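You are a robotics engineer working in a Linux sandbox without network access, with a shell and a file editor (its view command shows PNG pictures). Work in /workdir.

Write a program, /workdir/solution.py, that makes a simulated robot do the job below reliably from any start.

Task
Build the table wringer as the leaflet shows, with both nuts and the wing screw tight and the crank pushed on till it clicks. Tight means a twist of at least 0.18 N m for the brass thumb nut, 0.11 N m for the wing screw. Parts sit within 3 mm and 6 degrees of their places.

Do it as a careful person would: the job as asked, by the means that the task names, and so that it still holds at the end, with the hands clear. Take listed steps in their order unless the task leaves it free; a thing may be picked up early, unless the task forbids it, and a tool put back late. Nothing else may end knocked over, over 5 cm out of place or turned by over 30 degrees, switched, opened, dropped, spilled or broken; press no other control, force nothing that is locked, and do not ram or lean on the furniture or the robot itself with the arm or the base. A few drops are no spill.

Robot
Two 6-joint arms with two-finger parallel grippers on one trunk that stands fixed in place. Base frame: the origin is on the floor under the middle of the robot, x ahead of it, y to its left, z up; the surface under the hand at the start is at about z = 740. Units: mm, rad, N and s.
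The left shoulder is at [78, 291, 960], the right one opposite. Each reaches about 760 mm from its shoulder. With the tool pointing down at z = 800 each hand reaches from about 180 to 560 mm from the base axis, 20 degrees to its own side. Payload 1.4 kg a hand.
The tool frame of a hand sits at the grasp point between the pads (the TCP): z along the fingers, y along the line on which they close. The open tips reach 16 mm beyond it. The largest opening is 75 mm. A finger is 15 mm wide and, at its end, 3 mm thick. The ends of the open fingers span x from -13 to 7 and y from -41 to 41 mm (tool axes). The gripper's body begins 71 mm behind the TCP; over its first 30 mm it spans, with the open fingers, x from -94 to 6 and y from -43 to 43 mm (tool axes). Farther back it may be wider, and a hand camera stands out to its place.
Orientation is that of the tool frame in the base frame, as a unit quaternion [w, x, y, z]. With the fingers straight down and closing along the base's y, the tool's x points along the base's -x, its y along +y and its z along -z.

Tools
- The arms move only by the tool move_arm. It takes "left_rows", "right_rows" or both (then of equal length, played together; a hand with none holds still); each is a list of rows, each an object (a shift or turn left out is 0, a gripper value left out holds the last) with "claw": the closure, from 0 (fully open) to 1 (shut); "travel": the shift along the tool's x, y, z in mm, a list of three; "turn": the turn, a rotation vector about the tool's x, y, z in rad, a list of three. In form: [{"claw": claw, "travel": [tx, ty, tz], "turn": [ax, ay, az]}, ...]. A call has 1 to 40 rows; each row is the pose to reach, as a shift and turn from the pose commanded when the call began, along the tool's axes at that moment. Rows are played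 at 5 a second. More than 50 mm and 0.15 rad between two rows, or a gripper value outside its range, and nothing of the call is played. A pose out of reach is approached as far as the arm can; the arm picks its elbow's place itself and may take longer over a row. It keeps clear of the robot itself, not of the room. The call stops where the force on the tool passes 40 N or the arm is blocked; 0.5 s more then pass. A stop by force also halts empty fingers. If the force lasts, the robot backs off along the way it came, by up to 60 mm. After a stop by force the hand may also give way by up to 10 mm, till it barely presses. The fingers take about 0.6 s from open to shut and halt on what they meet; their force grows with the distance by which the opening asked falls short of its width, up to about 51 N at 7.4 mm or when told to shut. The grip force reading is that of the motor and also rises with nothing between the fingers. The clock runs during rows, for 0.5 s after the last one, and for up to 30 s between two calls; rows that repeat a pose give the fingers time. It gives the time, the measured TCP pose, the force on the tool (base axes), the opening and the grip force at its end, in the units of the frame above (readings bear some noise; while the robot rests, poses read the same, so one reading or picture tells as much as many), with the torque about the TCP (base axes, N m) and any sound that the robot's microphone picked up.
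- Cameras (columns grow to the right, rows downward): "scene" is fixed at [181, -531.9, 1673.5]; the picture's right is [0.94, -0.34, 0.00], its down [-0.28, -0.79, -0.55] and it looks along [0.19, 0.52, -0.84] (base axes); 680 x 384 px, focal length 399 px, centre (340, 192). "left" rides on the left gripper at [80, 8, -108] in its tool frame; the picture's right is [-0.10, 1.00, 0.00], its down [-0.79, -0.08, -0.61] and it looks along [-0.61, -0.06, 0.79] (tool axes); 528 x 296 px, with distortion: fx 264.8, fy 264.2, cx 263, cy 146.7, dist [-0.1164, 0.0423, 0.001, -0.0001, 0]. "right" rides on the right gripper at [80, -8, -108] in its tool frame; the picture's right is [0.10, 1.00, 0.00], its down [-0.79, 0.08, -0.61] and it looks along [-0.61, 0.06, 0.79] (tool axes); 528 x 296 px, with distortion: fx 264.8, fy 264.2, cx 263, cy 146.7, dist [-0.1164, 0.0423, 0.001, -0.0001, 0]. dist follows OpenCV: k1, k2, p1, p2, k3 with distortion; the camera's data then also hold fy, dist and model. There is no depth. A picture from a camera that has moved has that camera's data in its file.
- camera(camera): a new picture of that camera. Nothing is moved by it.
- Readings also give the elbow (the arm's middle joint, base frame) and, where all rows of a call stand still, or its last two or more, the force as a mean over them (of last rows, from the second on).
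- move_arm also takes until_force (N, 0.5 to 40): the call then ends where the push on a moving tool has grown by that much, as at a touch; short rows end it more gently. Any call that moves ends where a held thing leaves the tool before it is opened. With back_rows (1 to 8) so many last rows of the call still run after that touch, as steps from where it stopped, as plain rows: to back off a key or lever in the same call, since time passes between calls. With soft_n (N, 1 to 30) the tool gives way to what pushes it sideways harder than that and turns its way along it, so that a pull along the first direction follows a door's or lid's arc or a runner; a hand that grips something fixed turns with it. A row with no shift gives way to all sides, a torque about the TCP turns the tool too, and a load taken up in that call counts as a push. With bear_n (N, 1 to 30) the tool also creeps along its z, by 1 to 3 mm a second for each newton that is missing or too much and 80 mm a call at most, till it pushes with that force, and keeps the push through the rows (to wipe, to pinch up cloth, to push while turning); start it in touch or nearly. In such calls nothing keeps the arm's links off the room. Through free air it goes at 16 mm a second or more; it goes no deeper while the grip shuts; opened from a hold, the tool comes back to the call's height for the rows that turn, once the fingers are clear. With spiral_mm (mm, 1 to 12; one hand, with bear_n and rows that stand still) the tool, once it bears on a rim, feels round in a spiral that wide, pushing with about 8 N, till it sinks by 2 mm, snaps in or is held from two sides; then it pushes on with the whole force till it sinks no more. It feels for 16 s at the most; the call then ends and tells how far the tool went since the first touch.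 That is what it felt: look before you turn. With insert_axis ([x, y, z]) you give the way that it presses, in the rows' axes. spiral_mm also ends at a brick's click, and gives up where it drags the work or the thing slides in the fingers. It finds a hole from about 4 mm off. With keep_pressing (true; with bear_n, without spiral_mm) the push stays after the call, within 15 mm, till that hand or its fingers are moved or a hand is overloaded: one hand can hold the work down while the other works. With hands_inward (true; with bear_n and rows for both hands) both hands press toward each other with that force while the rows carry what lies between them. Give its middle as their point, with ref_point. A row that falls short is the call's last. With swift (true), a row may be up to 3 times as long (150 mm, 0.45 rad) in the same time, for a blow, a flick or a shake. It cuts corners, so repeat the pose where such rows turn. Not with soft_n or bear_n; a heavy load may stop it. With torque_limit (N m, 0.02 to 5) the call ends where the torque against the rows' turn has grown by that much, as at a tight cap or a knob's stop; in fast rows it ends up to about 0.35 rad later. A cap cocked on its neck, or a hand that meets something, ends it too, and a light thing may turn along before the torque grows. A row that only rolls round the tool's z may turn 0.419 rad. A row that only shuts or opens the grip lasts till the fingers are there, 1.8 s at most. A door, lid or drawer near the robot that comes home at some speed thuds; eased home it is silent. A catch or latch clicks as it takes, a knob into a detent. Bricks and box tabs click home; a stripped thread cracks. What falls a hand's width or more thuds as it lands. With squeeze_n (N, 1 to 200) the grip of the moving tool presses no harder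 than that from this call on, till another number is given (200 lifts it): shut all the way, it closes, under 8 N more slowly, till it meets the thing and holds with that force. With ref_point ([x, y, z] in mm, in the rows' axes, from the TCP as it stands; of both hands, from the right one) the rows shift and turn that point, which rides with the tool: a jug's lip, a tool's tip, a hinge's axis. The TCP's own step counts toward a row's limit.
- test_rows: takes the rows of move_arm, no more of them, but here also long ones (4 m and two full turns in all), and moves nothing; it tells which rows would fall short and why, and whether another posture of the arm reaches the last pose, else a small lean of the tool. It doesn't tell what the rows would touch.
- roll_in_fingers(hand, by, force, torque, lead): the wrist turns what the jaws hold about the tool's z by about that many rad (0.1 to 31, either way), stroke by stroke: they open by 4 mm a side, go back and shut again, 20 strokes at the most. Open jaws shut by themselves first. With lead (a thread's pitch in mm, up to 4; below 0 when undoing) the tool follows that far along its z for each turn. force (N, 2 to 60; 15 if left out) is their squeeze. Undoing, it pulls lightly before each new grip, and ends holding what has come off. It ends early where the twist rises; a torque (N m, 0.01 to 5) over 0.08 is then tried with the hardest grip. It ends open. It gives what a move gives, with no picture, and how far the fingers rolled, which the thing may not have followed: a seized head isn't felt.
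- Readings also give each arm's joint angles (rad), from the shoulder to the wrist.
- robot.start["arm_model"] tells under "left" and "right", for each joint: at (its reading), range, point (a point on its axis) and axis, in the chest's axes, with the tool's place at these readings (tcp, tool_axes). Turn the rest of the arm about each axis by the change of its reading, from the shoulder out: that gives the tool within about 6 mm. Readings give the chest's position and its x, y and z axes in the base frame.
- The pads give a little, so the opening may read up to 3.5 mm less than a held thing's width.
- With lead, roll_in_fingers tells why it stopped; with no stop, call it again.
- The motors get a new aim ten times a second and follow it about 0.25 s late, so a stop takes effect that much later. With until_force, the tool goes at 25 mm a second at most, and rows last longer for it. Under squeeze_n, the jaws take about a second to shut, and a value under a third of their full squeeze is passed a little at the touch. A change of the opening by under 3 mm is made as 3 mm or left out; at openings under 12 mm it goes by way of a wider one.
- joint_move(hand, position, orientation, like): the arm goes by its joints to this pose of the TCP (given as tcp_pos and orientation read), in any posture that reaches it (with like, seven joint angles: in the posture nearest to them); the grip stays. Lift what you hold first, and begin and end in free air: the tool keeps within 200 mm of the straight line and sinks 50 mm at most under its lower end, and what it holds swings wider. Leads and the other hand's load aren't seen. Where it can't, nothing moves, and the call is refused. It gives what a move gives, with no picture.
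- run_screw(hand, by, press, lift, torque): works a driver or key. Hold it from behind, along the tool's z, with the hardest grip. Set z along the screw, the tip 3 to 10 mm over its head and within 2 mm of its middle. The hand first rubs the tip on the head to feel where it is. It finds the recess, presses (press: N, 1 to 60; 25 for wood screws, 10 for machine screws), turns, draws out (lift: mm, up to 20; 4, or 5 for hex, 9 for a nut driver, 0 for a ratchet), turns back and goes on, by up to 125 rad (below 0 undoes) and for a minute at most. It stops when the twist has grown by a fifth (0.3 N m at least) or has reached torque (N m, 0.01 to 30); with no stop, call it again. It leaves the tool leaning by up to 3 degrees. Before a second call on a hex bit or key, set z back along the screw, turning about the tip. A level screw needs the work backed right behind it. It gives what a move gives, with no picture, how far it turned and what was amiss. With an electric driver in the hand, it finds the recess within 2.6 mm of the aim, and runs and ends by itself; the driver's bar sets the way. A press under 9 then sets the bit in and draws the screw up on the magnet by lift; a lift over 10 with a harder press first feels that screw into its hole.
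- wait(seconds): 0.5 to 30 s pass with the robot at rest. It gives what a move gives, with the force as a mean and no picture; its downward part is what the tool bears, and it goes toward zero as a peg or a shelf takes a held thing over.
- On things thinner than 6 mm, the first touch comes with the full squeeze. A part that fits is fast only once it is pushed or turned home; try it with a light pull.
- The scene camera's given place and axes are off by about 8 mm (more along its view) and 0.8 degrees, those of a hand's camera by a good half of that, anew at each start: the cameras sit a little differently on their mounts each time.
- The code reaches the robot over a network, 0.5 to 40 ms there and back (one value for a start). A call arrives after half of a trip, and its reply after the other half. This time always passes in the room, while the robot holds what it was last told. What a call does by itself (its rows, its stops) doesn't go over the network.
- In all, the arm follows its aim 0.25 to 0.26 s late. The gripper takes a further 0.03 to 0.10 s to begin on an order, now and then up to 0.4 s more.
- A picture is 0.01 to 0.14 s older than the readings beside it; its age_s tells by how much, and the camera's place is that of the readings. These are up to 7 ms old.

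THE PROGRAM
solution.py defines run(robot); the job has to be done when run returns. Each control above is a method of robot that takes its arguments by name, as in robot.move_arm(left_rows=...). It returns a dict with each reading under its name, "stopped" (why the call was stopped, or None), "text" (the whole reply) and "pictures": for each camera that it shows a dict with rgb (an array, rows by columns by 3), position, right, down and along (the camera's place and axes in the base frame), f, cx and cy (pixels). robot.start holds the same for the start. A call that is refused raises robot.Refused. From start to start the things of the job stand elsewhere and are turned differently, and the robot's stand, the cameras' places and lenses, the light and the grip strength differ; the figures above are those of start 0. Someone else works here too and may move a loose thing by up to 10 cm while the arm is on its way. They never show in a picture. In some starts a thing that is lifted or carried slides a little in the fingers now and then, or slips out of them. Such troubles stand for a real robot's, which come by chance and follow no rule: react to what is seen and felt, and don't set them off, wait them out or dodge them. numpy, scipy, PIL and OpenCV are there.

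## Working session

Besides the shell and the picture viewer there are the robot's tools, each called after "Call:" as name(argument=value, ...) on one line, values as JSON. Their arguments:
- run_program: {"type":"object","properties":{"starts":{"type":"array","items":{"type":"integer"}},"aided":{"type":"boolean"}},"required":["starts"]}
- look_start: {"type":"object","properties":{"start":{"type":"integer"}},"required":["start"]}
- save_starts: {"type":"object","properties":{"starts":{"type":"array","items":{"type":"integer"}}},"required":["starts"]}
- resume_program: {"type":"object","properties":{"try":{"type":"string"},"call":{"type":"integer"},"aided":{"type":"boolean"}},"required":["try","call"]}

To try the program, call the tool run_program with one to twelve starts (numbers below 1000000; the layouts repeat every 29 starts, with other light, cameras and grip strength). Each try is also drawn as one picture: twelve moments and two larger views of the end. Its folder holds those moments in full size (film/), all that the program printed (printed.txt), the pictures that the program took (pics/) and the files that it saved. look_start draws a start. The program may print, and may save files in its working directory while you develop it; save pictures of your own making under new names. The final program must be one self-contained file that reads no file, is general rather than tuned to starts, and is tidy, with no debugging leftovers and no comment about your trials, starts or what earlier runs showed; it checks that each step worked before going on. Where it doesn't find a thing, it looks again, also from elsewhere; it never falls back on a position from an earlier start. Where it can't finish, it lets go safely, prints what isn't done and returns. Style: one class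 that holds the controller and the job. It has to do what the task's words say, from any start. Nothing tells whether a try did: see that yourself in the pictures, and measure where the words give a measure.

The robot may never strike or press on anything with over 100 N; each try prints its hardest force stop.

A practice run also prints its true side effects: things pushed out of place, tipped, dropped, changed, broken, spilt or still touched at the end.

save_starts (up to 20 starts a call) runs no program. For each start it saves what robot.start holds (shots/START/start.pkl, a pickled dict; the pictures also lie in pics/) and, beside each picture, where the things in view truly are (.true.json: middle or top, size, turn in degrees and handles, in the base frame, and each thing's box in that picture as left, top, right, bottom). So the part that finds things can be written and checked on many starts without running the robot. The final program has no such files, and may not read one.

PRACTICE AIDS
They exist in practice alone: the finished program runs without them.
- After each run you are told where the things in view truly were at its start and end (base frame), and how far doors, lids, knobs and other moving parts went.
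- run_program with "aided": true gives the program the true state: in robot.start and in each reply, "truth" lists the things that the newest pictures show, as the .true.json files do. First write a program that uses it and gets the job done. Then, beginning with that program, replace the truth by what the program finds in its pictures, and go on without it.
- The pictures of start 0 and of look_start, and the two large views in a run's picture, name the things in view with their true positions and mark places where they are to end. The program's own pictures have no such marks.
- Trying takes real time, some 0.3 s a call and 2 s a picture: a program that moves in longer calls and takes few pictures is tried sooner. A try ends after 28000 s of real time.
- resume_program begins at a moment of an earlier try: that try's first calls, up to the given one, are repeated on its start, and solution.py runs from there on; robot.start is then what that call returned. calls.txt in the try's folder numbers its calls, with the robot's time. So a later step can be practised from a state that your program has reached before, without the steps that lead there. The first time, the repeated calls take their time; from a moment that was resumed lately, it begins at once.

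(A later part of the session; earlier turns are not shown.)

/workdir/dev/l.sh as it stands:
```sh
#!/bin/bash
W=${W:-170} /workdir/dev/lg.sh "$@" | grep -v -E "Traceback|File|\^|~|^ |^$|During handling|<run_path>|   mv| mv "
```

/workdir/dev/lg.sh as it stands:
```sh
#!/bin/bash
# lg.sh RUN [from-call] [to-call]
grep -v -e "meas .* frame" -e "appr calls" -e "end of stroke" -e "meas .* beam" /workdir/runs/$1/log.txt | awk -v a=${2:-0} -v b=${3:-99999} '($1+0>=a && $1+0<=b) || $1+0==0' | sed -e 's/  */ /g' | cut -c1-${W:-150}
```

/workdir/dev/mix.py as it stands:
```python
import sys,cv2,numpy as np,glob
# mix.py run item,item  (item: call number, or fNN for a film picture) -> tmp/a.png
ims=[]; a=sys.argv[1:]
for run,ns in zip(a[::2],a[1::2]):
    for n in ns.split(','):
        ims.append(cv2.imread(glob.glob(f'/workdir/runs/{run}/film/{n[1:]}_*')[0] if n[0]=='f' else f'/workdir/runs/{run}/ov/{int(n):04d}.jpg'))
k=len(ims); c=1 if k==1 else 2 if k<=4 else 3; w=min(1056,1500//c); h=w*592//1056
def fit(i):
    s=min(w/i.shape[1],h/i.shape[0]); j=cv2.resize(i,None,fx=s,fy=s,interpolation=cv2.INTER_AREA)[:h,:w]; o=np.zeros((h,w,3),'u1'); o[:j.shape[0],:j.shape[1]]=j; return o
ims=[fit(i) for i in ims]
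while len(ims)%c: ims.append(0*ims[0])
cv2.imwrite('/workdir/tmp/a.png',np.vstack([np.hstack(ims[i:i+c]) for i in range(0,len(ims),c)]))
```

```bash
cd /workdir; W=220 dev/l.sh 043_start214 | head -60; grep -n collar runs/043_start214/log.txt | head -20 | cut -c1-200
```

```text
54 112s CK survey cpu 54 rss 387
54 112s walks 1325 (7.3, [(-1, -15), (1, 25), (-1, -50)], ['beam', 'spring', 'block', 'bearing'], array([379., 44.]), 44)
54 112s PLAN pan left cost 2.7 tilt 20 lean 0 at [ 0. 48.6 13. ] [368.7 355.3 740. ] -> [378.6 44.3 762. ] cpu 0.3
54 112s PLAN wooden roller left cost 2.3 tilt 20 lean 0 at [ 1.7 0. -4.7] [513.5 337.2 770. ] -> [378.6 44.3 820. ] cpu 1.6
54 112s PLAN top roller left cost 3.4 tilt 30 lean 0 at [-2.5 0. -4.3] [586.9 373.9 770. ] -> [378.6 44.3 864. ] cpu 1.0
54 112s next_walk cpu 21
54 112s PLAN spring left cost 2.0 tilt 10 lean 0 at [ 0.5 0. 16. ] [362.1 13.8 740. ] -> [310. 510. 740.] cpu 0.0
57 140s meas 57 spring share 0.97 n 98 sur 1 [-2.7 -2. 0.6] [-0.1 0.2 0. ]
60 145s shut 11.5 [-6.8, 5.8, 1.8]
62 147s load 62 spring share 1.00 n 63 w 11.5 [ 0. -0. -0.3] [-0. -0. 0.4]
64 153s load 64 spring share 1.00 n 65 w 11.5 [0. 0. 0.2] [-0. -0.3 0.4]
69 159s meas 69 spring share 0.99 n 154 sur 1 [ 2. -2.5 0.6] [ 0.1 -0.1 -0.5]
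69 159s PLAN beam right cost 2.0 tilt 0 lean 0 at [ 0. 0. 10.] [286.6 -64.6 740. ] -> [ 280. -540. 740.] cpu 0.1
77 174s shut 53.9 [-1.5, 1.7, 2.7]
79 176s load 79 beam share 0.88 n 124 w 53.9 [ 0. 0.1 -0.4] [ 0.2 0.8 -0.1]
81 181s load 81 beam share 0.79 n 123 w 53.9 [-0.6 0. -0.2] [ 0. 0.5 -0. ]
86 187s PLAN block right cost 2.0 tilt 20 lean 0 at [ 0. 0. 21.] [448.2 -96.9 740. ] -> [ 370. -240. 740.] cpu 0.0
88 193s meas 88 block share 0.89 n 139 sur 0 [ 0.3 -0.2 0.1] [-0. -0. -0.6]
93 199s shut 24.1 [1.2, -0.3, 5.5]
95 202s load 95 block share 0.90 n 134 w 24.1 [0.1 0. 0.2] [-0. 0.8 0.2]
97 204s load 97 block share 0.98 n 134 w 24.1 [-0.1 -0. 0.5] [-0.1 1.1 0.1]
102 210s meas 102 block share 0.98 n 132 sur 1 [0.3 0.4 0.8] [-0.1 -0. 0.8]
102 210s PLAN bearing left cost 2.0 tilt 0 lean 0 at [ 0. 0. 15.] [450.2 89. 740. ] -> [250. 570. 740.] cpu 0.0
107 222s meas 107 bearing share 0.94 n 131 sur 0 [-0.9 0.5 -0.5] [-0. -0. 0.1]
111 228s shut 24.5 [-2.4, 1.7, 4.0]
113 230s load 113 bearing share 0.97 n 113 w 24.5 [-0.8 -0. -0.3] [ 0.1 -1.4 0. ]
116 238s load 116 bearing share 0.94 n 114 w 24.5 [-0.5 -0. 0.9] [ 0.1 -1.5 0.2]
121 244s meas 121 bearing share 0.95 n 134 sur 0 [-1.3 0. 0.6] [-0.1 -0. -0.7]
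121 244s SWING -1 -15 right 15 [-100. 22.2 167.4] [107.3 107.3 -33.8]
129 259s shut 15.7 [8.6, 5.5, 2.4]
137 272s frame [532.4 24.3] 69 miss [1.7 3.6 0. ] [0. 0. 0.1]
137 272s CK swing cpu 81 rss 425
137 272s walks 27 (2.5, [(1, 25), (-1, -50)], [], array([375., 47.]), 44)
137 272s PLAN pan left cost 2.6 tilt 20 lean 0 at [ 0. 48.6 13. ] [367.6 355.7 740. ] -> [375.2 47.1 762. ] cpu 0.3
137 272s PLAN wooden roller left cost 2.5 tilt 20 lean 0 at [ 1.7 0. -4.7] [513.5 337.2 770. ] -> [375.2 47.1 820. ] cpu 1.5
137 272s PLAN top roller left cost 3.6 tilt 30 lean 0 at [-2.5 0. -4.3] [586.9 373.9 770. ] -> [375.2 47.1 864. ] cpu 1.0
137 272s next_walk cpu 9
137 272s SWING 1 25 left 15 [100. 22.2 167.4] [107.3 107.3 -33.8]
144 296s shut 15.7 [1.5, -0.8, 3.5]
152 311s frame [480.8 49.9] 94 miss [-5.7 2.2 0. ] [0. 0. 0.4]
152 311s CK swing cpu 91 rss 425
152 311s walks 5 (1.9, [(-1, -50)], [], array([373., 40.]), 44)
152 311s PLAN pan left cost 2.7 tilt 20 lean 0 at [ 0. 48.6 13. ] [367.3 355.8 740. ] -> [373.5 40.5 762. ] cpu 0.3
152 311s PLAN wooden roller left cost 2.5 tilt 20 lean 0 at [ 1.7 0. -4.7] [513.5 337.2 770. ] -> [373.5 40.5 820. ] cpu 1.5
152 311s PLAN top roller left cost 3.6 tilt 30 lean 0 at [-2.5 0. -4.3] [586.9 373.9 770. ] -> [373.5 40.5 864. ] cpu 1.0
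152 311s next_walk cpu 10
152 311s SWING -1 -50 right 15 [-100. 20.1 168.5] [116.4 116.4 -20.5]
159 337s shut 15.7 [-9.3, -5.5, -0.6]
167 351s frame [374. 47.9] 45 miss [5.6 4.9 0. ] [0. 0. 0.8]
167 351s CK swing cpu 102 rss 425
167 351s PLAN pan left cost 2.6 tilt 20 lean 0 at [ 0. 48.6 13. ] [367.2 355.8 740. ] -> [374. 47.9 762. ] cpu 0.3
167 351s PLAN wooden roller left cost 2.6 tilt 20 lean 0 at [ 1.7 0. -4.7] [513.5 337.2 770. ] -> [374. 47.9 820. ] cpu 1.7
167 351s PLAN top roller left cost 3.6 tilt 30 lean 0 at [-2.5 0. -4.3] [586.9 373.9 770. ] -> [374. 47.9 864. ] cpu 1.1
167 351s next_walk cpu 10
167 351s CK placed cpu 111 rss 425
167 351s INSTALL pan [ 0. 0. 14.]
167 351s PLAN pan left cost 3.1 tilt 10 lean 0 at [ 0. 48.6 13. ] [367.2 355.8 740. ] -> [374. 47.9 779. ] cpu 0.3
170 370s meas 170 pan share 0.29 n 534 sur 5 BAD [ 0.2 -4.8 -0.4] [ 0. 0. -0.]
170 370s meas 170 pan share 0.91 n 501 sur 0 [ 0.1 -0.5 -0.3] [ 0. -0. 0.2]
174 375s shut 2.4 [-3.9, -1.8, 3.5]
288:620 1022s INSTALL collar [100.  -16.5 192. ]
289:620 1022s PLAN collar left cost 6.5 tilt 30 lean 0 at [-0.2  0.  10.9] [ 416.1 -148.7  740. ] -> [456.2 107.1 932. ] cpu 0.3
290:624 1036s   meas 624 collar share 0.90 n 80 sur 0  [-1.1 -0.1 -0.5] [ 0.  0. -0.]
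293:630 1044s   load 630 collar share 0.95 n 58 w 18.5 [ 0.3 -0.   0.3] [ 0.   0.3 -0. ]
296:632 1049s   load 632 collar share 0.99 n 58 w 18.5 [ 0.3 -0.   0.3] [-0.   0.3  0. ]
299:636 1053s   load 636 collar share 0.99 n 58 w 18.5 [0.3 0.  0.3] [-0.   0.2  0. ]
304:650 1067s   GAUGE 650 collar [1.5 0.8 1.5] True 0.81/72 [  -2.6   -3.2 -119.9]
305:650 1067s CK collar cpu 147 rss 425
306:650 1067s INSTALL collar [-100.    16.5  192. ]
307:650 1067s PLAN collar left cost 3.1 tilt 10 lean 0 at [-0.1  0.  11. ] [158.  640.1 740. ] -> [292.2 -12.1 932. ] cpu 0.2
308:653 1074s   meas 653 collar share 0.18 n 73 sur 4 BAD [12.1 -2.5  0.2] [ 0.  -0.  -0.1]
309:653 1074s   meas 653 collar share 0.32 n 74 sur 0 BAD [1.  1.6 0.1] [ 0. -0. -0.]
310:655 1079s   meas 655 collar share 0.10 n 69 sur 0 BAD [ 1.9 -0.3 -0. ] [-0. -0. -0.]
311:655 1079s   meas 655 collar share 0.15 n 70 sur 1 BAD [ 1.9 -7.6 -0.1] [-0.  0. -0.]
312:657 1085s SETBACK the collar is not where it was
314:663 1096s   meas 663 collar share 0.51 n 29 sur 0 BAD [ 0.4 -0.2  0.1] [ 0. -0. -0.]
315:663 1096s INSTALL collar [-100.    16.5  192. ]
316:663 1096s PLAN collar left cost 3.4 tilt -10 lean 0 at [ 0.1  0.  11. ] [374.1 732.7 740. ] -> [292.2 -12.1 932. ] cpu 0.2
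317:666 1102s   meas 666 collar share 0.28 n 71 sur 2 BAD [-9.  -0.4 -0.2] [-0.   0.   0.1]
318:666 1102s   meas 666 collar share 0.24 n 72 sur 3 BAD [-9.8  7.2  0. ] [0. 0. 0.]
```

```bash
cd /workdir; cat src/h_find.py src/k_survey.py
```

```text
    # -- finding things by their colours and shapes ---------------------------------------------

    def on_level(self, pic, pixels, z):
        """The points at height z that pixels show."""
        eye = self.eye(pic)
        rays = ray(pic, pixels) @ eye[:3, :3].T
        return eye[:3, 3] + rays * (z - eye[2, 3]) / np.minimum(rays[..., 2:], -1e-3)

    def free_pixels(self, pic, but=None):
        """The pixels that neither the hand nor a known thing explains."""
        if pic.odds is None:
            coarse = np.stack(np.meshgrid(*(np.arange(4, n, 8) for n in pic.size)), -1)
            points = self.on_level(pic, coarse, TABLE)
            inside = (abs(points[..., 0] - 470) < 230) & (abs(points[..., 1]) < 560)
            ground = cv2.resize(inside.astype("u1"), tuple(pic.size), interpolation=cv2.INTER_NEAREST)
            pic.odds = colour_odds(pic, (ground > 0) & ~pic.hidden)
        taken = np.zeros(pic.hidden.shape, "u1")
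        for model, T in self.occluders(pic, but):
            if but is None or (model is not SHAPES["cradle"] and norm(apply(T, model.middle)) < norm(
                    apply(inv(self.eye(pic)) @ but.pose, but.model.middle)) + 30):
                image, origin = paint(pic, model, T)
                taken |= cut_out((image >= 0).astype("u1"), -origin, taken.shape)
        return (~pic.hidden & (cv2.dilate(taken, np.ones((3, 3))) == 0)).astype("f4")

    def slide(self, pic, free, kind, poses, window):
        """The best of some poses, moved along the table to where the thing's colours are."""
        model, eye = SHAPES[kind], self.eye(pic)
        matches = [match_colours(pic, free, model, inv(eye) @ pose, window) for pose in poses]
        best = int(np.argmax([m.gain for m in matches]))
        match, middle = matches[best], apply(poses[best], model.middle)
        target = self.on_level(pic, project(pic, apply(match.T, model.middle)), middle[2])
        match.pose = shift(target - middle) @ poses[best]
        return match

    def guesses(self, pic, free, kind, lying, tried):
        """Poses at which a thing of this kind may lie, from the patches of its colour."""
        model, folds, eye = SHAPES[kind], FOLDS.get(kind, 2), self.eye(pic)
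        middle = apply(lying, model.middle)
        stuff = "hole" if kind == "collar" else model.stuffs[0]
        mask = ((pic.odds[stuff] > 0.3) & (free > 0)).astype("u1")
        if kind != "collar":
            mask = cv2.morphologyEx(mask, cv2.MORPH_CLOSE, np.ones((3, 3)))
        _, _, stats, centres = cv2.connectedComponentsWithStats(mask)
        for area, centre in zip(stats[1:, cv2.CC_STAT_AREA], centres[1:]):
            point = self.on_level(pic, centre, TABLE + 0.6 * middle[2])
            if area < 6 or not (110 < point[0] < 900 and abs(point[1]) < 760):
                continue
            place = shift(point[0], point[1], TABLE)
            image, _ = paint(pic, model, inv(eye) @ place @ shift(-middle * (1, 1, 0)) @ lying)
            ratio = area / max((model.stuffs[image] == stuff).sum(), 1)
            if not 0.2 < ratio < (8 if kind == "collar" else 3) or any(
                    norm(point[:2] - old) < 0.35 * model.radius for old in tried):
                continue
            step = np.clip(10 / model.radius, 10 * DEG, 20 * DEG)
            yaws = np.arange(0, 2 * np.pi / folds - 0.01, step) if folds else np.zeros(1)
            scale = pic.focal[0] / norm(point - eye[:3, 3])
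            match = self.slide(pic, free, kind, place @ spin("z", yaws) @ shift(-middle * (1, 1, 0))
                               @ lying, int(0.6 * model.radius * scale) + 3)
            for turns in ((-0.5, 0, 0.5), (-0.25, 0, 0.25)) if folds else ():
                poses = about(apply(match.pose, model.middle), spin("z", np.multiply(turns, step)))
                match = self.slide(pic, free, kind, poses @ match.pose, 6)
            if match.colour > (0 if kind == "collar" else 0.25) and match.sight > 0.3:
                if match.sight > 0.85:
                    tried.append(point[:2])
                yield match.pose

    def judge(self, kind, pose, views):
        """How well a thing at this pose agrees with all pictures, and a bettered pose."""
        model, merits, weights, poses = SHAPES[kind], [], [], []
        for pic, free in views:
            back = inv(self.eye(pic))
            middle = apply(back @ pose, model.middle)
            if middle[2] < 50 or (abs(project(pic, middle) - pic.centre) > pic.centre + 60).any():
                continue
            scale = pic.focal[0] / norm(middle)
            match = self.slide(pic, free, kind, [pose], int(8 * scale) + 2)
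            if match.sight < (0.7 if model.radius < 40 else 0.3):
                continue
            R = pose[:3, :3]
            spread = model.slack.copy()
            spread[:3, :3] += R.T @ np.diag([9, 9, 0.5]) @ R
            spread[3:, 3:] += R.T @ np.diag([3e-5, 3e-5, 0.01]) @ R
            fit = fit_edges(pic, model, back @ match.pose, spread, self.occluders(pic, None),
                            reaches=(2.5,) if model.radius < 40 else (5, 2.5))
            merits.append(fit.share + 0.3 * min(match.colour + 0.6 * (kind == "collar"), 1.3))
            weights.append((scale * match.sight) ** 3)
            turn = yaw_of(inv(back) @ fit.T @ inv(pose))
            centre = apply(inv(back) @ fit.T, model.middle)
            poses.append(shift((centre - apply(pose, model.middle)) * (1, 1, 0))
                         @ about(apply(pose, model.middle), spin("z", turn)) @ pose)
        if not merits:
            return 0, pose
        best = np.argmax(np.multiply(merits, weights))
        return (np.dot(merits, weights) + 0.6 * 0.03) / (sum(weights) + 0.03), poses[best]

    def rests(self, kind):
        """The ways in which a thing that is looked for may lie; the rollers come in their cradle."""
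        rests = [LYING.get(kind, np.eye(4))]
        if kind in SUPPORTS:
            rests.append(shift(0, 0, SUPPORTS[kind][1]) @ rests[0])
        if any(thing.lost for thing in self.all_of(kind)):
            return rests + [FLIPPED_CRANK] * (kind == "crank")
        return rests[1:] if "roller" in kind else rests[:1]

    def has_place(self, kind, pose, found):
        """Whether a thing can lie at a pose, for all that is known of the other things."""
        middle = apply(pose, SHAPES[kind].middle)
        support, height = SUPPORTS.get(kind, (None, 0))
        for other, T in found + [(t.kind, t.pose) for t in self.things if not (t.hand or t.lost)]:
            if other == support:
                over = distance(SHAPES[other], apply(inv(T), [(*middle[:2], TABLE + 4)]))[0] < 2
                if over != (pose[2, 3] - TABLE - LYING.get(kind, np.eye(4))[2, 3] > height / 2):
                    return False
            elif (distance(SHAPES[other], apply(inv(T), [middle]))[0] < 7
                  or (other == kind and norm(middle - apply(T, SHAPES[kind].middle)) < 25)):
                return False
        return True

    def find(self, wanted, pics, thorough):
        """Looks for things ({kind: number}) in pictures; gives (kind, pose) of those it finds."""
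        views = [(pic, self.free_pixels(pic)) for pic in pics]
        rated = []
        for kind in wanted:
            tried, judged = [], []
            for pose in [pose for view, lying in product(views, self.rests(kind))
                         for pose in self.guesses(*view, kind, lying, [] if thorough else tried)]:
                if not any(self.same(kind, pose, old, 6, 0.15) for old in judged):
                    judged.append(pose)
                    rated.append((*self.judge(kind, pose, views), kind))
        found = []
        for merit, pose, kind in sorted(rated, key=lambda r: -r[0]):
            if (merit > (0.85 if SHAPES[kind].radius < 60 else 0.7) and self.has_place(kind, pose, found)
                    and sum(k == kind for k, _ in found) < wanted[kind]):
                found.append((kind, pose))
        return found

    @staticmethod
    def same(kind, A, B, mm, rad):
        folds = FOLDS.get(kind, 2)
        turn = wrap(yaw_of(A @ inv(B)), 2 * np.pi / folds) if folds else 0
        return norm(A[:3, 3] - B[:3, 3]) < mm and abs(turn) < rad

    def locate(self, pic, thing, least=0.55, insist=False):
        """Measures a thing; where its place in the picture is unsure, its colours lead the way."""
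        expected, H = self.expect(pic, thing)
        middle = apply(expected, thing.model.middle)
        if middle[2] < 30 or not in_view(pic, apply(expected, thing.model.points[::5])).any():
            return Record(good=False, count=0, share=0)
        sigma = np.sqrt(np.trace(H[:3] @ self.cov @ H[:3].T)) * pic.focal[0] / norm(middle)
        start = None
        if sigma > 3:
            free, start = self.free_pixels(pic, thing), expected
            for window in (int(min(2.5 * sigma, 70)), 6):
                start = match_colours(pic, free, thing.model, start, window).T
        fit = self.measure(pic, thing, start, least)
        if not fit.good and fit.count and insist:
            x, y, turn = grid(*[np.arange(-9, 9.1, 1.5)] * 2, np.arange(-6, 6.1, 2) / thing.model.radius)
            motions = inv(thing.pose) @ shift(x, y, 0) @ about(thing.pose[:3, 3], spin("z", turn))
            spread = np.diag([1] * 3 + [1e-4] * 3) + thing.model.slack
            start = seek(pic, thing.model, expected, motions @ thing.pose, spread,
                         self.occluders(pic, thing)).T
            self.loosen(thing, 3, 2 / thing.model.radius)
            fit = self.measure(pic, thing, start, least - 0.13)
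        return fit

    # -- looking round --------------------------------------------------------------------------

    def learn_cameras(self):
        """Finds how each camera sits on its hand, from pictures of the fingers."""
        rows = {}
        for hand in HANDS:
            goal = pointing(hand, *VIEWS[0])
            steps = untwist(inv(self.order[hand]) @ between(self.order[hand], goal, 12))
            rows[hand + "_rows"] = [{"travel": v[:3].tolist(), "turn": v[3:].tolist()} for v in steps]
            self.order[hand] = goal
        self.call("move_arm", **rows)
        shots = {hand: [] for hand in HANDS}
        for opening in (50, 25, 5):
            rows = [{"claw": 1 - opening / OPEN}] * 2
            self.call("move_arm", left_rows=rows, right_rows=rows)
            for hand in HANDS:
                pic = picture(self.robot.camera(camera=hand)["pictures"][hand])
                shots[hand].append((pic, self.width(hand), inv(self.reading(hand)) @ pic.given))
                self.opening[hand] = opening
        for hand in HANDS:
            given = np.array([shot[2] for shot in shots[hand]])
            self.given[hand] = given[0] @ twist(np.median(untwist(inv(given[0]) @ given), 0))
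            self.mount[hand] = fit_mount(hand, [shot[:2] for shot in shots[hand]])[0]
            self.lens[hand] = shots[hand][0][0]

    def survey(self):
        """Finds the frame and all the other things."""
        pics = []
        for aside in (0, -45):
            for hand in HANDS:
                for x, y, *rest in VIEWS:
                    self.go(hand, pointing(hand, x, y + aside, *rest))
                    pics.append(self.look(hand))
                self.go(hand, PARKED[hand])
            if self.find_frame(pics):
                break
        else:
            raise Setback("the frame is not to be seen")
        self.find_leaflet(pics)
        self.collect(pics)
        self.comb(np.exp(-((CELLS[:, 1] - self.frame.pose[1, 3] + 100) / 520) ** 4), pics, 14)
        self.table = np.array([self.table_edge(pics, side * DEG) for side in (90, 180, 270)])

    def table_edge(self, pics, side):
        """The first straight step in colour beyond the things on one side, as a plane."""
        corners = np.concatenate([apply(t.pose, t.model.corners) for t in self.things])
        turns = spin("z", side + np.arange(-4, 5) * DEG)
        local = apply(inv(turns), corners[corners[:, 0] < 650])
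        out = local[..., 0].max(1)[:, None] + np.arange(-16, 320, 4)
        lengthwise = np.linspace(local[4, :, 1].min(), local[4, :, 1].max(), 16)
        points = np.stack(np.broadcast_arrays(out[..., None], lengthwise, TABLE), -1)
        steps = []
        for pic in pics:
            seen = apply(inv(self.eye(pic)) @ turns[:, None], points)
            tone = np.log(sample(pic.rgb, project(pic, seen)) + 8)
            tone[~in_view(pic, seen)] = np.nan
            steps.append(tone[:, 4:] - tone[:, :-4])
        steps = np.ma.masked_invalid(np.concatenate(steps, 2))
        size = np.ma.median(abs(steps).max(-1), 2).filled(0) * (steps.count(2)[..., 0] > 8)
        first = np.argmax(size.max(0) > 0.22)
        size = (size * (size > 0.22))[:, first:first + 14]
        k, far = np.unravel_index(size.argmax(), size.shape)
        return np.r_[turns[k, :2, 0], 12 - out[k, first + far + 2]]

    def find_frame(self, pics):
        """Takes in the frame; tells whether the pictures show it."""
        model, found = SHAPES["frame"], []
        for pic in pics:
            for pose in self.guesses(pic, self.free_pixels(pic), "frame", np.eye(4), []):
                fit = fit_edges(pic, model, inv(self.eye(pic)) @ pose,
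                                np.diag([225] * 3 + [0.0025, 0.0025, 0.01]), reaches=(8, 5, 3, 2.5))
                found.append(((fit.share - 0.7) * fit.count, pose, pic))
        found = sorted((f for f in found if f[0] > 0), key=lambda f: -f[0])
        if not found:
            return False
        self.frame = self.add_thing("frame", found[0][1], (25, 0.12))
        left = list({id(pic): pic for pic in [f[2] for f in found] + pics}.values())
        for rounds in range(2):
            left = [pic for pic in left if not self.locate(pic, self.frame, 0.65).good]
            self.face(self.frame, pics)
        return True

    def find_leaflet(self, pics):
        """The leaflet leans behind the things, facing the robot; its white face gives it away."""
        x, y = grid(np.arange(540, 900, 10), np.arange(-450, 560, 14))
        up, across = grid(np.r_[-0.12, -0.05, 0.03:1:0.13, 1.08], np.r_[-250, -224, -200:201:40, 224, 250])
        signs = np.where((abs(up - 0.5) < 0.5) & (abs(across) < 211), 1, -1)
        poses, votes = flat(x, y, 0), 0
        for pic in pics:
            white = self.free_pixels(pic) * ((pic.odds["paper"] > 0.3) - np.float32(0.25))
            seen = apply(inv(self.eye(pic)) @ poses, np.c_[150 * up, across, 5 + 260 * up])
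            votes += (sample(white, project(pic, seen)) * in_view(pic, seen)) @ signs
        leaflet = self.add_thing("leaflet", poses[votes.argmax()], (10, 0.05))
        for pic in pics:
            self.measure(pic, leaflet, least=0.6)

    def face(self, thing, pics):
        """Turns a thing end for end if the pictures agree better with that."""
        poses, votes = thing.pose @ HALF_TURNS, np.zeros(2)
        for pic, k in product(pics, (0, 1)):
            fit = fit_edges(pic, thing.model, inv(self.eye(pic)) @ poses[k],
                            np.diag([1] * 3 + [1e-4] * 3), self.occluders(pic, thing), reaches=(2.5,))
            if fit.count:
                telling = abs(distance(thing.model, apply(HALF_TURNS[1], fit.edges.points))) > 2
                votes[k] += (fit.edges.found - 0.5) @ (fit.edges.weights * telling)
        thing.pose, thing.unsure = poses[votes.argmax()], np.ptp(votes) < 12

    def tell_ends(self, roller):
        """Takes more pictures till it is plain at which end of a roller its long shaft is."""
        ends, pics = apply(roller.pose, [(126, 0, 0), (-126, 0, 0)]), []
        while roller.unsure and len(pics) < 4:
            pics.append(self.look_at(ends))
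            self.anchor(pics[-1])
            self.locate(pics[-1], roller)
            self.face(roller, pics)
        roller.unsure = False

    def missing(self, group):
        counts = {kind: count - sum(t.kind == kind and not t.lost for t in self.things)
                  for kind, count in group.items()}
        return {kind: count for kind, count in counts.items() if count > 0}

    def collect(self, pics):
        """Takes in those of the missing things that these pictures show."""
        for thorough, group in product((False, True) if len(pics) > 1 else (True,), GROUPS):
            wanted = self.missing(group)
            for kind, pose in self.find(wanted, pics, thorough) if wanted else ():
                thing = next((t for t in self.things if t.kind == kind and t.lost), None)
                thing = thing or self.add_thing(kind, pose)
                thing.pose, thing.lost, thing.seat = pose, False, None
                self.doubt(thing, 6, 0.08)
                for pic in pics:
                    self.locate(pic, thing, 0.7)
                if kind == "wooden roller":
                    self.face(thing, pics)
        rollers = [t for t in self.things if "roller" in t.kind]
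        if len(rollers) == 2 and not self.all_of("cradle"):
            x, y, _ = (rollers[0].pose[:3, 3] + rollers[1].pose[:3, 3]) / 2
            cradle = self.add_thing("cradle", flat(x, y, yaw_of(rollers[0].pose)), (4, 0.03))
            for pic in pics:
                self.locate(pic, cradle, 0.6)
            for roller in rollers:
                x, y, z = apply(inv(cradle.pose), roller.pose[:3, 3])
                turn = np.pi * (abs(yaw_of(inv(cradle.pose) @ roller.pose)) > 1.5)
                roller.pose = cradle.pose @ shift(x, 41 * np.sign(y), z) @ spin("z", turn)
                self.doubt(roller, 2, 0.02)

    def all_of(self, kind):
        return [thing for thing in self.things if thing.kind == kind]

    def sight(self, hand, eyes, points, exact=True):
        """How closely cameras at these poses see each of some points; 0 where it is hidden."""
        lens = self.lens[hand]
        lens.hidden = hand_mask(lens, self.mount[hand], self.opening[hand])
        seen = apply(inv(eyes), points)
        inner = (abs(project(lens, seen) - lens.centre) < lens.centre - 22).all(-1)
        steep = np.clip((eyes[:, 2:3, 3] - points[:, 2]) / norm(seen) / 0.7, 0.2, 1)
        near = (np.minimum(260 / norm(seen), 1.3) * steep) ** 2 * (in_view(lens, seen) & inner)
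        screens = [(SHELF, np.eye(4))] + [(thing.model, inv(thing.pose)) for thing in self.things
                                          if not (thing.hand or thing.lost) and thing.model.radius > 60]
        for (eye, row), (model, back) in product(zip(eyes, near), screens) if exact else ():
            if row.any():
                start, shown = apply(back, eye[:3, 3]), np.flatnonzero(row)
                rays = apply(back, points[shown]) - start
                row[shown] *= (1 - cast(model, start, rays)[0]) * norm(rays) < 3
        return near

    def viewpoint(self, points, weights, hands=HANDS):
        """The hand and the pose from which some points are seen best."""
        best, count = (0, None, None), 500
        for hand in hands:
            targets = points[self.random.choice(len(points), count, p=weights / weights.sum())]
            yaw, tilt, lean, away = self.random.uniform((-2, -0.3, -0.4, 190), (2, 0.9, 0.4, 380),
                                                        (count, 4)).T
            heading = np.arctan2(*(targets - shoulder(hand))[:, 1::-1].T)
            turns = (spin("z", heading) @ spin("y", -tilt) @ spin("x", lean) @ spin("z", yaw) @ DOWN)
            line = self.mount[hand][:3, 3] + np.outer(away, (-0.42, 0, 0.91))
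            tools = shift(targets) @ turns @ shift(-line)
            tools = tools[self.reach(hand, tools) > 0.12]
            effort = 1 + norm(tools[:, :3, 3] - self.tool(hand)[:3, 3]) / 1500
            merit = self.sight(hand, tools @ self.mount[hand], points, False) @ weights / effort
            order = np.argsort(-merit)[:60]
            if len(order):
                order = order[self.clearance(hand, tools[order], self.opening[hand], alone=True) > 22][:16]
            for k in order:
                merit = self.sight(hand, tools[[k]] @ self.mount[hand], points)[0] @ weights / effort[k]
                best = max(best, (merit, hand, tools[k]), key=lambda b: b[0])
        return best[1:]

    def look_at(self, points, hands=HANDS):
        """Takes a picture of some points from a good place."""
        for _ in range(5):
            hand, tool = self.viewpoint(points, np.ones(len(points)), hands)
            if hand:
                self.travel(hand, tool, 5)
                return self.look(hand)
        raise Setback("no camera can be brought to where it is needed")

    def comb(self, weights, pics, tries):
        """Takes more pictures of the likely cells of the table till no part is missing."""
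        def discount(pic):
            weights[:] *= np.exp(-2.5 * self.sight(pic.hand, self.eye(pic)[None], CELLS)[0])

        weights *= self.gaps(CELLS[None])[0] > 8
        for pic in pics:
            discount(pic)
        for _ in range(tries):
            if not any(map(self.missing, GROUPS)):
                return
            hand, tool = self.viewpoint(CELLS, weights)
            if hand:
                with suppress(Setback):
                    self.travel(hand, tool, 5)
                pics = pics[-16:] + [self.look(hand)]
                self.anchor(pics[-1])
                self.collect(pics[-1:])
                discount(pics[-1])

    def anchor(self, pic):
        """Corrects the arm's errors by the frame and its beam; tells whether either shows."""
        marks = [self.frame] + [thing for thing in self.all_of("beam") if thing.seat]
        fits = [self.locate(pic, thing, 0.6) for thing in marks]
        if not any(fit.good for fit in fits) and sum(fit.count for fit in fits) > 60:
            self.shake(pic.hand, 0.6 * DEG)
            fits = [self.locate(pic, thing, 0.65) for thing in marks]
        return any(fit.good for fit in fits)

    def misplaced(self, pic):
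        """Whether much of the frame should show in a picture, and does not."""
        fit = self.measure(pic, self.frame)
        return fit.count > 120 and fit.share < 0.3
```

```bash
cd /workdir; ls runs/043_start214/ov | grep jpg | head -30 | tr '\n' ' '; python3 dev/mix.py 043_start214 653,655,663,666,680,708
```

```text
0012.jpg 0014.jpg 0016.jpg 0018.jpg 0020.jpg 0022.jpg 0024.jpg 0026.jpg 0029.jpg 0031.jpg 0033.jpg 0035.jpg 0037.jpg 0039.jpg 0041.jpg 0043.jpg 0046.jpg 0048.jpg 0051.jpg 0054.jpg 0057.jpg 0062.jpg 0064.jpg 0069.jpg 0073.jpg 0079.jpg 0081.jpg 0086.jpg 0088.jpg 0095.jpg 
```

View /workdir/tmp/a.png

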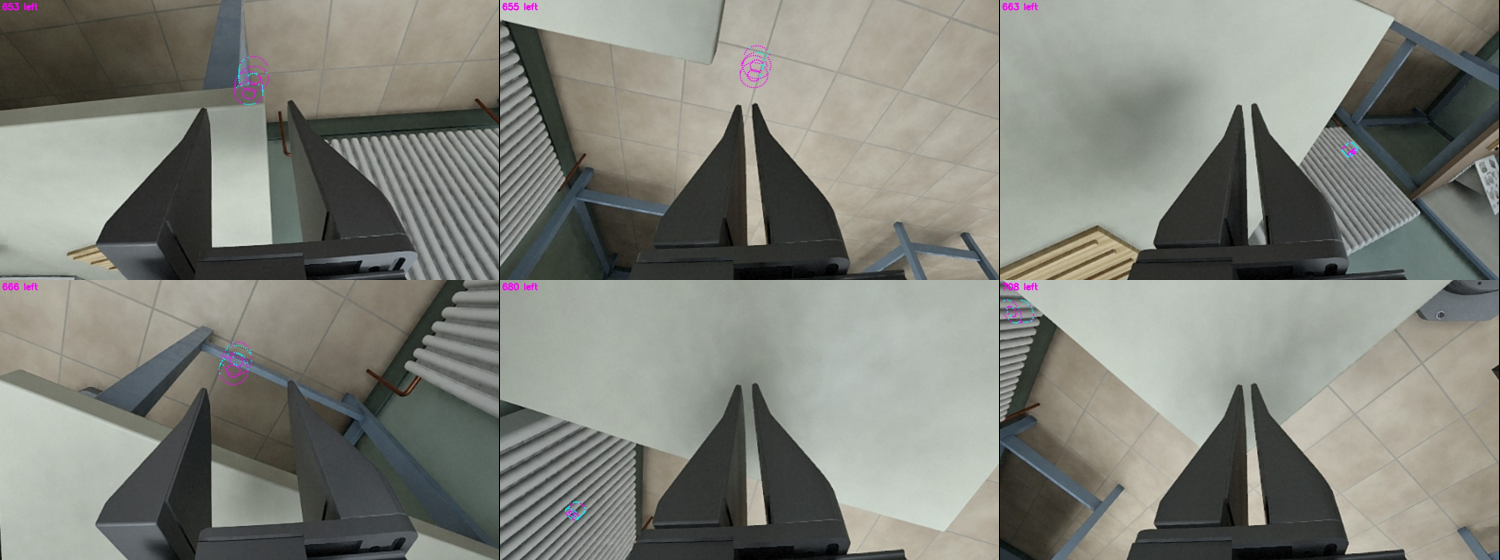

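```bash
cd /workdir; cat dev/off.py; cat src/f_picture.py | sed -n 1,175p
```

```text
"""offline helpers"""
import sys,pickle,glob,time,json; sys.path.insert(0,'/workdir/dev')
exec(''.join(open(f).read() for f in sorted(glob.glob('/workdir/src/[a-y]*.py'))))
from sheet import sheet
np.set_printoptions(suppress=True,precision=2,linewidth=200)
def qpose(r,h):
    w,x,y,z=r[h+'_orientation']; T=shift(r[h+'_tcp_pos']); T[:3,:3]=Rotation.from_quat([x,y,z,w]).as_matrix(); return T
def blank():
    return Wringer(Record(start={k:v for h in HANDS for k,v in ((h+'_tcp_pos',PARKED[h][:3,3]),(h+'_orientation',np.roll(Rotation.from_matrix(PARKED[h][:3,:3]).as_quat(),1)),(h+'_width',75))}))
def offline(L,fing=None):
    s=blank()
    P=[]
    for h in HANDS:
        S=[p for p in L if p['cam']==h]
        m=np.array([inv(qpose(p['read'],h))@picture(p).given for p in S]); s.given[h]=m[0]@twist(np.median(untwist(inv(m[0])@m),0))
        s.mount[h],q=fit_mount(h,[(picture(p),p['read'][h+'_width']) for p in S[:8]])
    for p in L:
        if p['cam']=='scene': P.append(None); continue
        h=p['cam']; pic=picture(p); pic.hand=h; pic.q=inverse(h,pic.given@inv(s.given[h]))[0]; pic.hidden=hand_mask(pic,s.mount[h],p['read'][h+'_width']); pic.tag=p['tag']; pic.raw=p; P.append(pic)
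    return s,P
def draw(pic,items,s=3,box=None,gam=.7,mask=False):
    im=(255*(pic.rgb/255.)**gam).astype('u1')
    if mask: im[cv2.morphologyEx(pic.hidden.astype('u1'),cv2.MORPH_GRADIENT,np.ones((2,2)))>0]=(0,255,0)
    im=cv2.resize(im,None,fx=s,fy=s,interpolation=cv2.INTER_CUBIC)
    for i,(M,T) in enumerate(items):
        E=visible_edges(pic,M,T,[o for j,o in enumerate(items) if j!=i])
        for u in E.pixels: cv2.circle(im,tuple((((u+.5)*s-.5)*16).astype(int)),int(5*s),(255,0,255) if i%2==0 else (0,255,255),-1,cv2.LINE_AA,4)
    if box is not None: im=im[int(max(box[1],0)*s):int(box[3]*s),int(max(box[0],0)*s):int(box[2]*s)]
    return im
def crop(pic,M,T,size=330,others=()):
    u=project(pic,apply(T,M.corners)); a=np.clip(u.min(0)-8,0,[510,280]); b=np.clip(u.max(0)+8,a+10,[528,296]); im=draw(pic,[(M,T),*others],4,(*a,*b)); s=size/max(im.shape[:2]); return cv2.resize(im,None,fx=s,fy=s,interpolation=cv2.INTER_AREA)
exec(open('/workdir/dev/hooks.py').read().split('class Dev')[0].replace('precision=1','precision=2'))
def loadck(pat):
    s=Wringer.__new__(Wringer); s.__dict__.update(_U(open(glob.glob('/workdir/runs/'+pat+'*')[0],'rb')).load()); s.__dict__.setdefault('mishaps',{h:[] for h in HANDS}); s.__dict__.setdefault('jolted',set()); [t.__dict__.setdefault('snags',0) for t in s.things]; return s
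def loadpic(run,n):
    d=_U(open(f'/workdir/runs/{run}/ov/{n:04d}.pkl','rb')).load(); p=Record(**d['pic']); p.rgb=p.rgb.astype('f4'); p.odds=None; return p,d['state']
def allpics(run): return [loadpic(run,int(f[-8:-4]))[0] for f in sorted(glob.glob(f'/workdir/runs/{run}/ov/*.pkl'))]
# ---------------------------------------------------------------------------------------------
# Pictures, and fitting models to their edges. T is always the model's pose in the camera's axes.

def picture(raw):
    u, _, v = np.linalg.svd(np.c_[raw["right"], raw["down"], raw["along"]])
    given = shift(raw["position"])
    given[:3, :3] = u @ v
    rgb = np.asarray(raw["rgb"], "f4")
    return Record(rgb=rgb, given=given, size=np.array(rgb.shape[1::-1]),
                  focal=np.array([raw["f"], raw.get("fy", raw["f"])]),
                  centre=np.array([raw["cx"], raw["cy"]]), lens=raw.get("dist", np.zeros(5)),
                  hidden=np.zeros(rgb.shape[:2], bool), odds=None)


def project(pic, points):
    flat_xy = points[..., :2] / np.maximum(points[..., 2:], 1e-3)
    x, y, k = flat_xy[..., 0], flat_xy[..., 1], pic.lens
    r = np.minimum(x * x + y * y, 4)
    gain = 1 + k[0] * r + k[1] * r * r
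    bent = np.stack([x * gain + 2 * k[2] * x * y + k[3] * (r + 2 * x * x),
                     y * gain + 2 * k[3] * x * y + k[2] * (r + 2 * y * y)], -1)
    return bent * pic.focal + pic.centre


def ray(pic, pixels):
    pixels = np.asarray(pixels, float)
    rays = np.concatenate([(pixels - pic.centre) / pic.focal, np.ones_like(pixels[..., :1])], -1)
    for _ in range(6):
        rays[..., :2] = np.clip(rays[..., :2] + (pixels - project(pic, rays)) / pic.focal, -3, 3)
    return rays


def sample(image, pixels):
    at = np.asarray(pixels, "f4").reshape(len(pixels), -1, 2)
    out = cv2.remap(image, at[..., 0], at[..., 1], cv2.INTER_LINEAR,
                    borderMode=cv2.BORDER_REPLICATE)
    return out.reshape(pixels.shape[:-1] + image.shape[2:])


def in_view(pic, points):
    """Which points (in the camera's axes) fall on the picture, clear of the hand."""
    pixels = project(pic, points)
    seen = (points[..., 2] > 20) & ((pixels > 3) & (pixels < pic.size - 4)).all(-1)
    column, row = pixels[seen].round().astype(int).T
    seen[seen] = ~pic.hidden[row, column]
    return seen


def hand_mask(pic, mount, width):
    """The pixels that the hand itself covers."""
    mask = np.zeros(pic.rgb.shape[:2], "u1")
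    hulls = [np.array(list(product((-94, 7), (-58, 58), (-63, -90))))]
    for side in (1, -1):
        cuts = finger_cuts(width, side)
        hulls += [np.r_[a, b] for a, b in zip(cuts, cuts[1:])]
    for hull in hulls:
        pixels = project(pic, apply(inv(mount), np.r_[hull, *((hull + h) / 2 for h in hull)]))
        cv2.fillConvexPoly(mask, cv2.convexHull(pixels.round().astype("i4")), 1)
    return cv2.dilate(mask, cv2.getStructuringElement(cv2.MORPH_ELLIPSE, (7, 7))) > 0


def visible_edges(pic, model, T, others=()):
    """The edge points that should show, and the normals of the edges in the picture."""
    eye = inv(T)[:3, 3]
    X, D = edge_points(model, eye)
    keep = in_view(pic, apply(T, X))
    X, D = X[keep], D[keep]
    sight, depth = X - eye, apply(T, X)[:, 2]
    length, across = norm(sight), np.cross(D, sight)
    aside = unit(across) * (0.45 * depth / pic.focal[0])[:, None]
    rays = np.r_[sight + aside, sight - aside, sight]
    hit, stuff, normal = cast(model, eye, rays)
    own = np.isfinite(hit)
    for other, T2 in others:
        A = inv(T2) @ T
        hit2, stuff2, _ = cast(other, apply(A, eye), rays @ A[:3, :3].T)
        nearer = hit2 < hit
        hit[nearer], own[nearer] = hit2[nearer], False
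        stuff = np.where(nearer, stuff2, stuff)
    behind = (np.minimum(hit, 50).reshape(3, -1) - 1) * length
    own, stuff, normal = own.reshape(3, -1), stuff.reshape(3, -1), normal.reshape(3, -1, 3)
    slack = 1.5 + depth / 200
    keep = ((behind[2] > -0.6) & (norm(across) > 0.25 * length) & (behind[:2].min(0) > -2 * slack)
            & (own[:2] & (behind[:2] < 3 * slack)).any(0)
            & ((stuff[0] != stuff[1]) | ((normal[0] * normal[1]).sum(1) < 0.85)
               | (abs(behind[0] - behind[1]) > 6 * slack)))
    X, D = X[keep], D[keep]
    pixels = project(pic, apply(T, X))
    tangent = project(pic, apply(T, X + 0.1 * D)) - pixels
    normals = unit(tangent[:, ::-1] * (1, -1))
    normals *= np.sign(((project(pic, apply(T, X + aside[keep])) - pixels) * normals).sum(1))[:, None]
    light = (stuff[:2, keep] == "rim") * 1 - (stuff[:2, keep] == "hole")
    sharp = (stuff[0] != stuff[1])[keep] & ((stuff[:2, keep] != "wall").all(0) | light.any(0))
    plain = 1 + 2 * sharp - 0.7 * (stuff[:2, keep] == "black").all(0)
    return Record(points=X, pixels=pixels, normals=normals, plain=plain, rise=light[0] - light[1],
                  weights=np.minimum(norm(tangent) * model.step * 10 / 3, 1))


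def colour_steps(pic, edges, reach):
    """Offsets along the normals, and sizes, of the three strongest steps in colour."""
    s = np.arange(-reach - 2, reach + 2.01, 0.5)
    line = edges.pixels[:, None] + edges.normals[:, None] * s[:, None]
    tangent = edges.normals[:, None, ::-1] * (1, -1)
    colours = sum(sample(pic.rgb, line + tangent * k) for k in (-1, 0, 1)) / 3
    change = colours[:, 3:] - colours[:, :-3]
    step = norm(change) * (change.sum(-1) * edges.rise[:, None] >= 0)
    step[:, 1:-1] = (step[:, 2:] + 2 * step[:, 1:-1] + step[:, :-2]) / 4
    before, here, after = step[:, :-2], step[:, 1:-1], step[:, 2:]
    size = np.where((here > before) & (here >= after) & (here > 7), here, 0)
    offset = s[4:-1] - 0.75 + 0.25 * (after - before) / np.maximum(2 * here - before - after, 1e-6)
    best = np.argsort(-size, 1)[:, :3]
    return np.take_along_axis(offset, best, 1), np.take_along_axis(size, best, 1)


def edge_jacobian(pic, T, edges):
    """How the edge points move along their normals with a twist in the model's axes."""
    Y = apply(T, edges.points)
    moved = project(pic, Y + 0.05 * T[:3, :3].T[:, None]) - project(pic, Y)
    slope = (moved * edges.normals).sum(-1).T / 0.05
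    return np.c_[slope, np.cross(edges.points, slope)]


def fit_edges(pic, model, expected, spread, others=(), start=None, reaches=(4, 2.5)):
    """Fits a model that is expected at a pose, with a covariance in its own axes.

    Gives the pose, the share of the edges that were found, and the picture's information."""
    T, prior = expected if start is None else start, np.linalg.inv(spread)
    for reach in reaches:
        edges = visible_edges(pic, model, T, others)
        if len(edges.points) < 8:
            return Record(T=T, share=0.0, count=0, info=np.zeros((6, 6)), edges=edges)
        offsets, sizes = colour_steps(pic, edges, reach)
        merit = np.minimum(sizes / 30, 1) * np.sqrt(sizes / np.maximum(sizes[:, :1], 1e-6))
        for width in np.geomspace(0.8 * reach, max(0.25 * reach, 0.6), 5):
            moved = ((project(pic, apply(T, edges.points)) - edges.pixels) * edges.normals).sum(1)
            misses = offsets - moved[:, None]
            weights = merit / (1 + (misses / width) ** 2) ** 2
            best = np.arange(len(moved)), weights.argmax(1)
            miss, weight = misses[best], weights[best] * edges.weights * 0.5 / width ** 2
            J = edge_jacobian(pic, T, edges)
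            info = J.T @ (J * weight[:, None])
            pull = J.T @ (weight * miss) - prior @ untwist(inv(expected) @ T)
            T = T @ twist(np.linalg.solve(info + prior, pull))
    edges.found, edges.miss, edges.weight = (abs(miss) < 1.0) & (weight > 0), miss, weight
    share = np.average(edges.found, weights=edges.weights * edges.plain)
    return Record(T=T, share=share, count=edges.weights.sum(), info=info, edges=edges)


def seek(pic, model, T, motions, spread, others=()):
    """The best fit of a model that may have made any of some motions, in its own axes."""
    edges = visible_edges(pic, model, T, others)
    if len(edges.points) < 8:
        return fit_edges(pic, model, T, spread, others)
    points = apply(T @ motions, edges.points)
    pixels, aside, fits = project(pic, points), 1.5 * edges.normals, []
    step = norm(sample(pic.rgb, pixels + aside) - sample(pic.rgb, pixels - aside))
    score = (np.minimum(step, 40) * in_view(pic, points)) @ edges.weights
    for _ in range(3):
        best = score.argmax()
        fits.append(fit_edges(pic, model, T @ motions[best], spread, others))
        score[norm(pixels - pixels[best]).mean(1) < 4] = 0
    return max(fits, key=lambda fit: fit.share * min(fit.count / edges.weights.sum() + 0.3, 1))


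# The edges of a finger that its own camera sees: both ends (x, y beyond the pad, z), the number
# of points, and on which side the finger lies.
FINGER_EDGES = (((6.55, 2.7, 15.7), (6.56, 7.5, -11.5), 8, 1),
                ((6.56, 7.5, -11.5), (6.76, 23.1, -49.3), 14, 1),
                ((6.3, 0.1, 15.7), (-4.4, 0.1, 15.6), 4, -1),
                ((-4.4, 0.1, 15.6), (-17.0, 0.1, 1.7), 8, -1),
                ((-17.0, 0.1, 1.7), (-40.4, 1.7, -24.3), 10, -1))


def finger_edges(pic, mounts, width):
    """The pixels of the fingers' outlines for a stack of mounts, and the outward normals."""
```

```bash
cd /workdir; python3 dev/mix.py 043_start214 29,31,33,35,37,39,41,43,46
```

```text
(no output)
```

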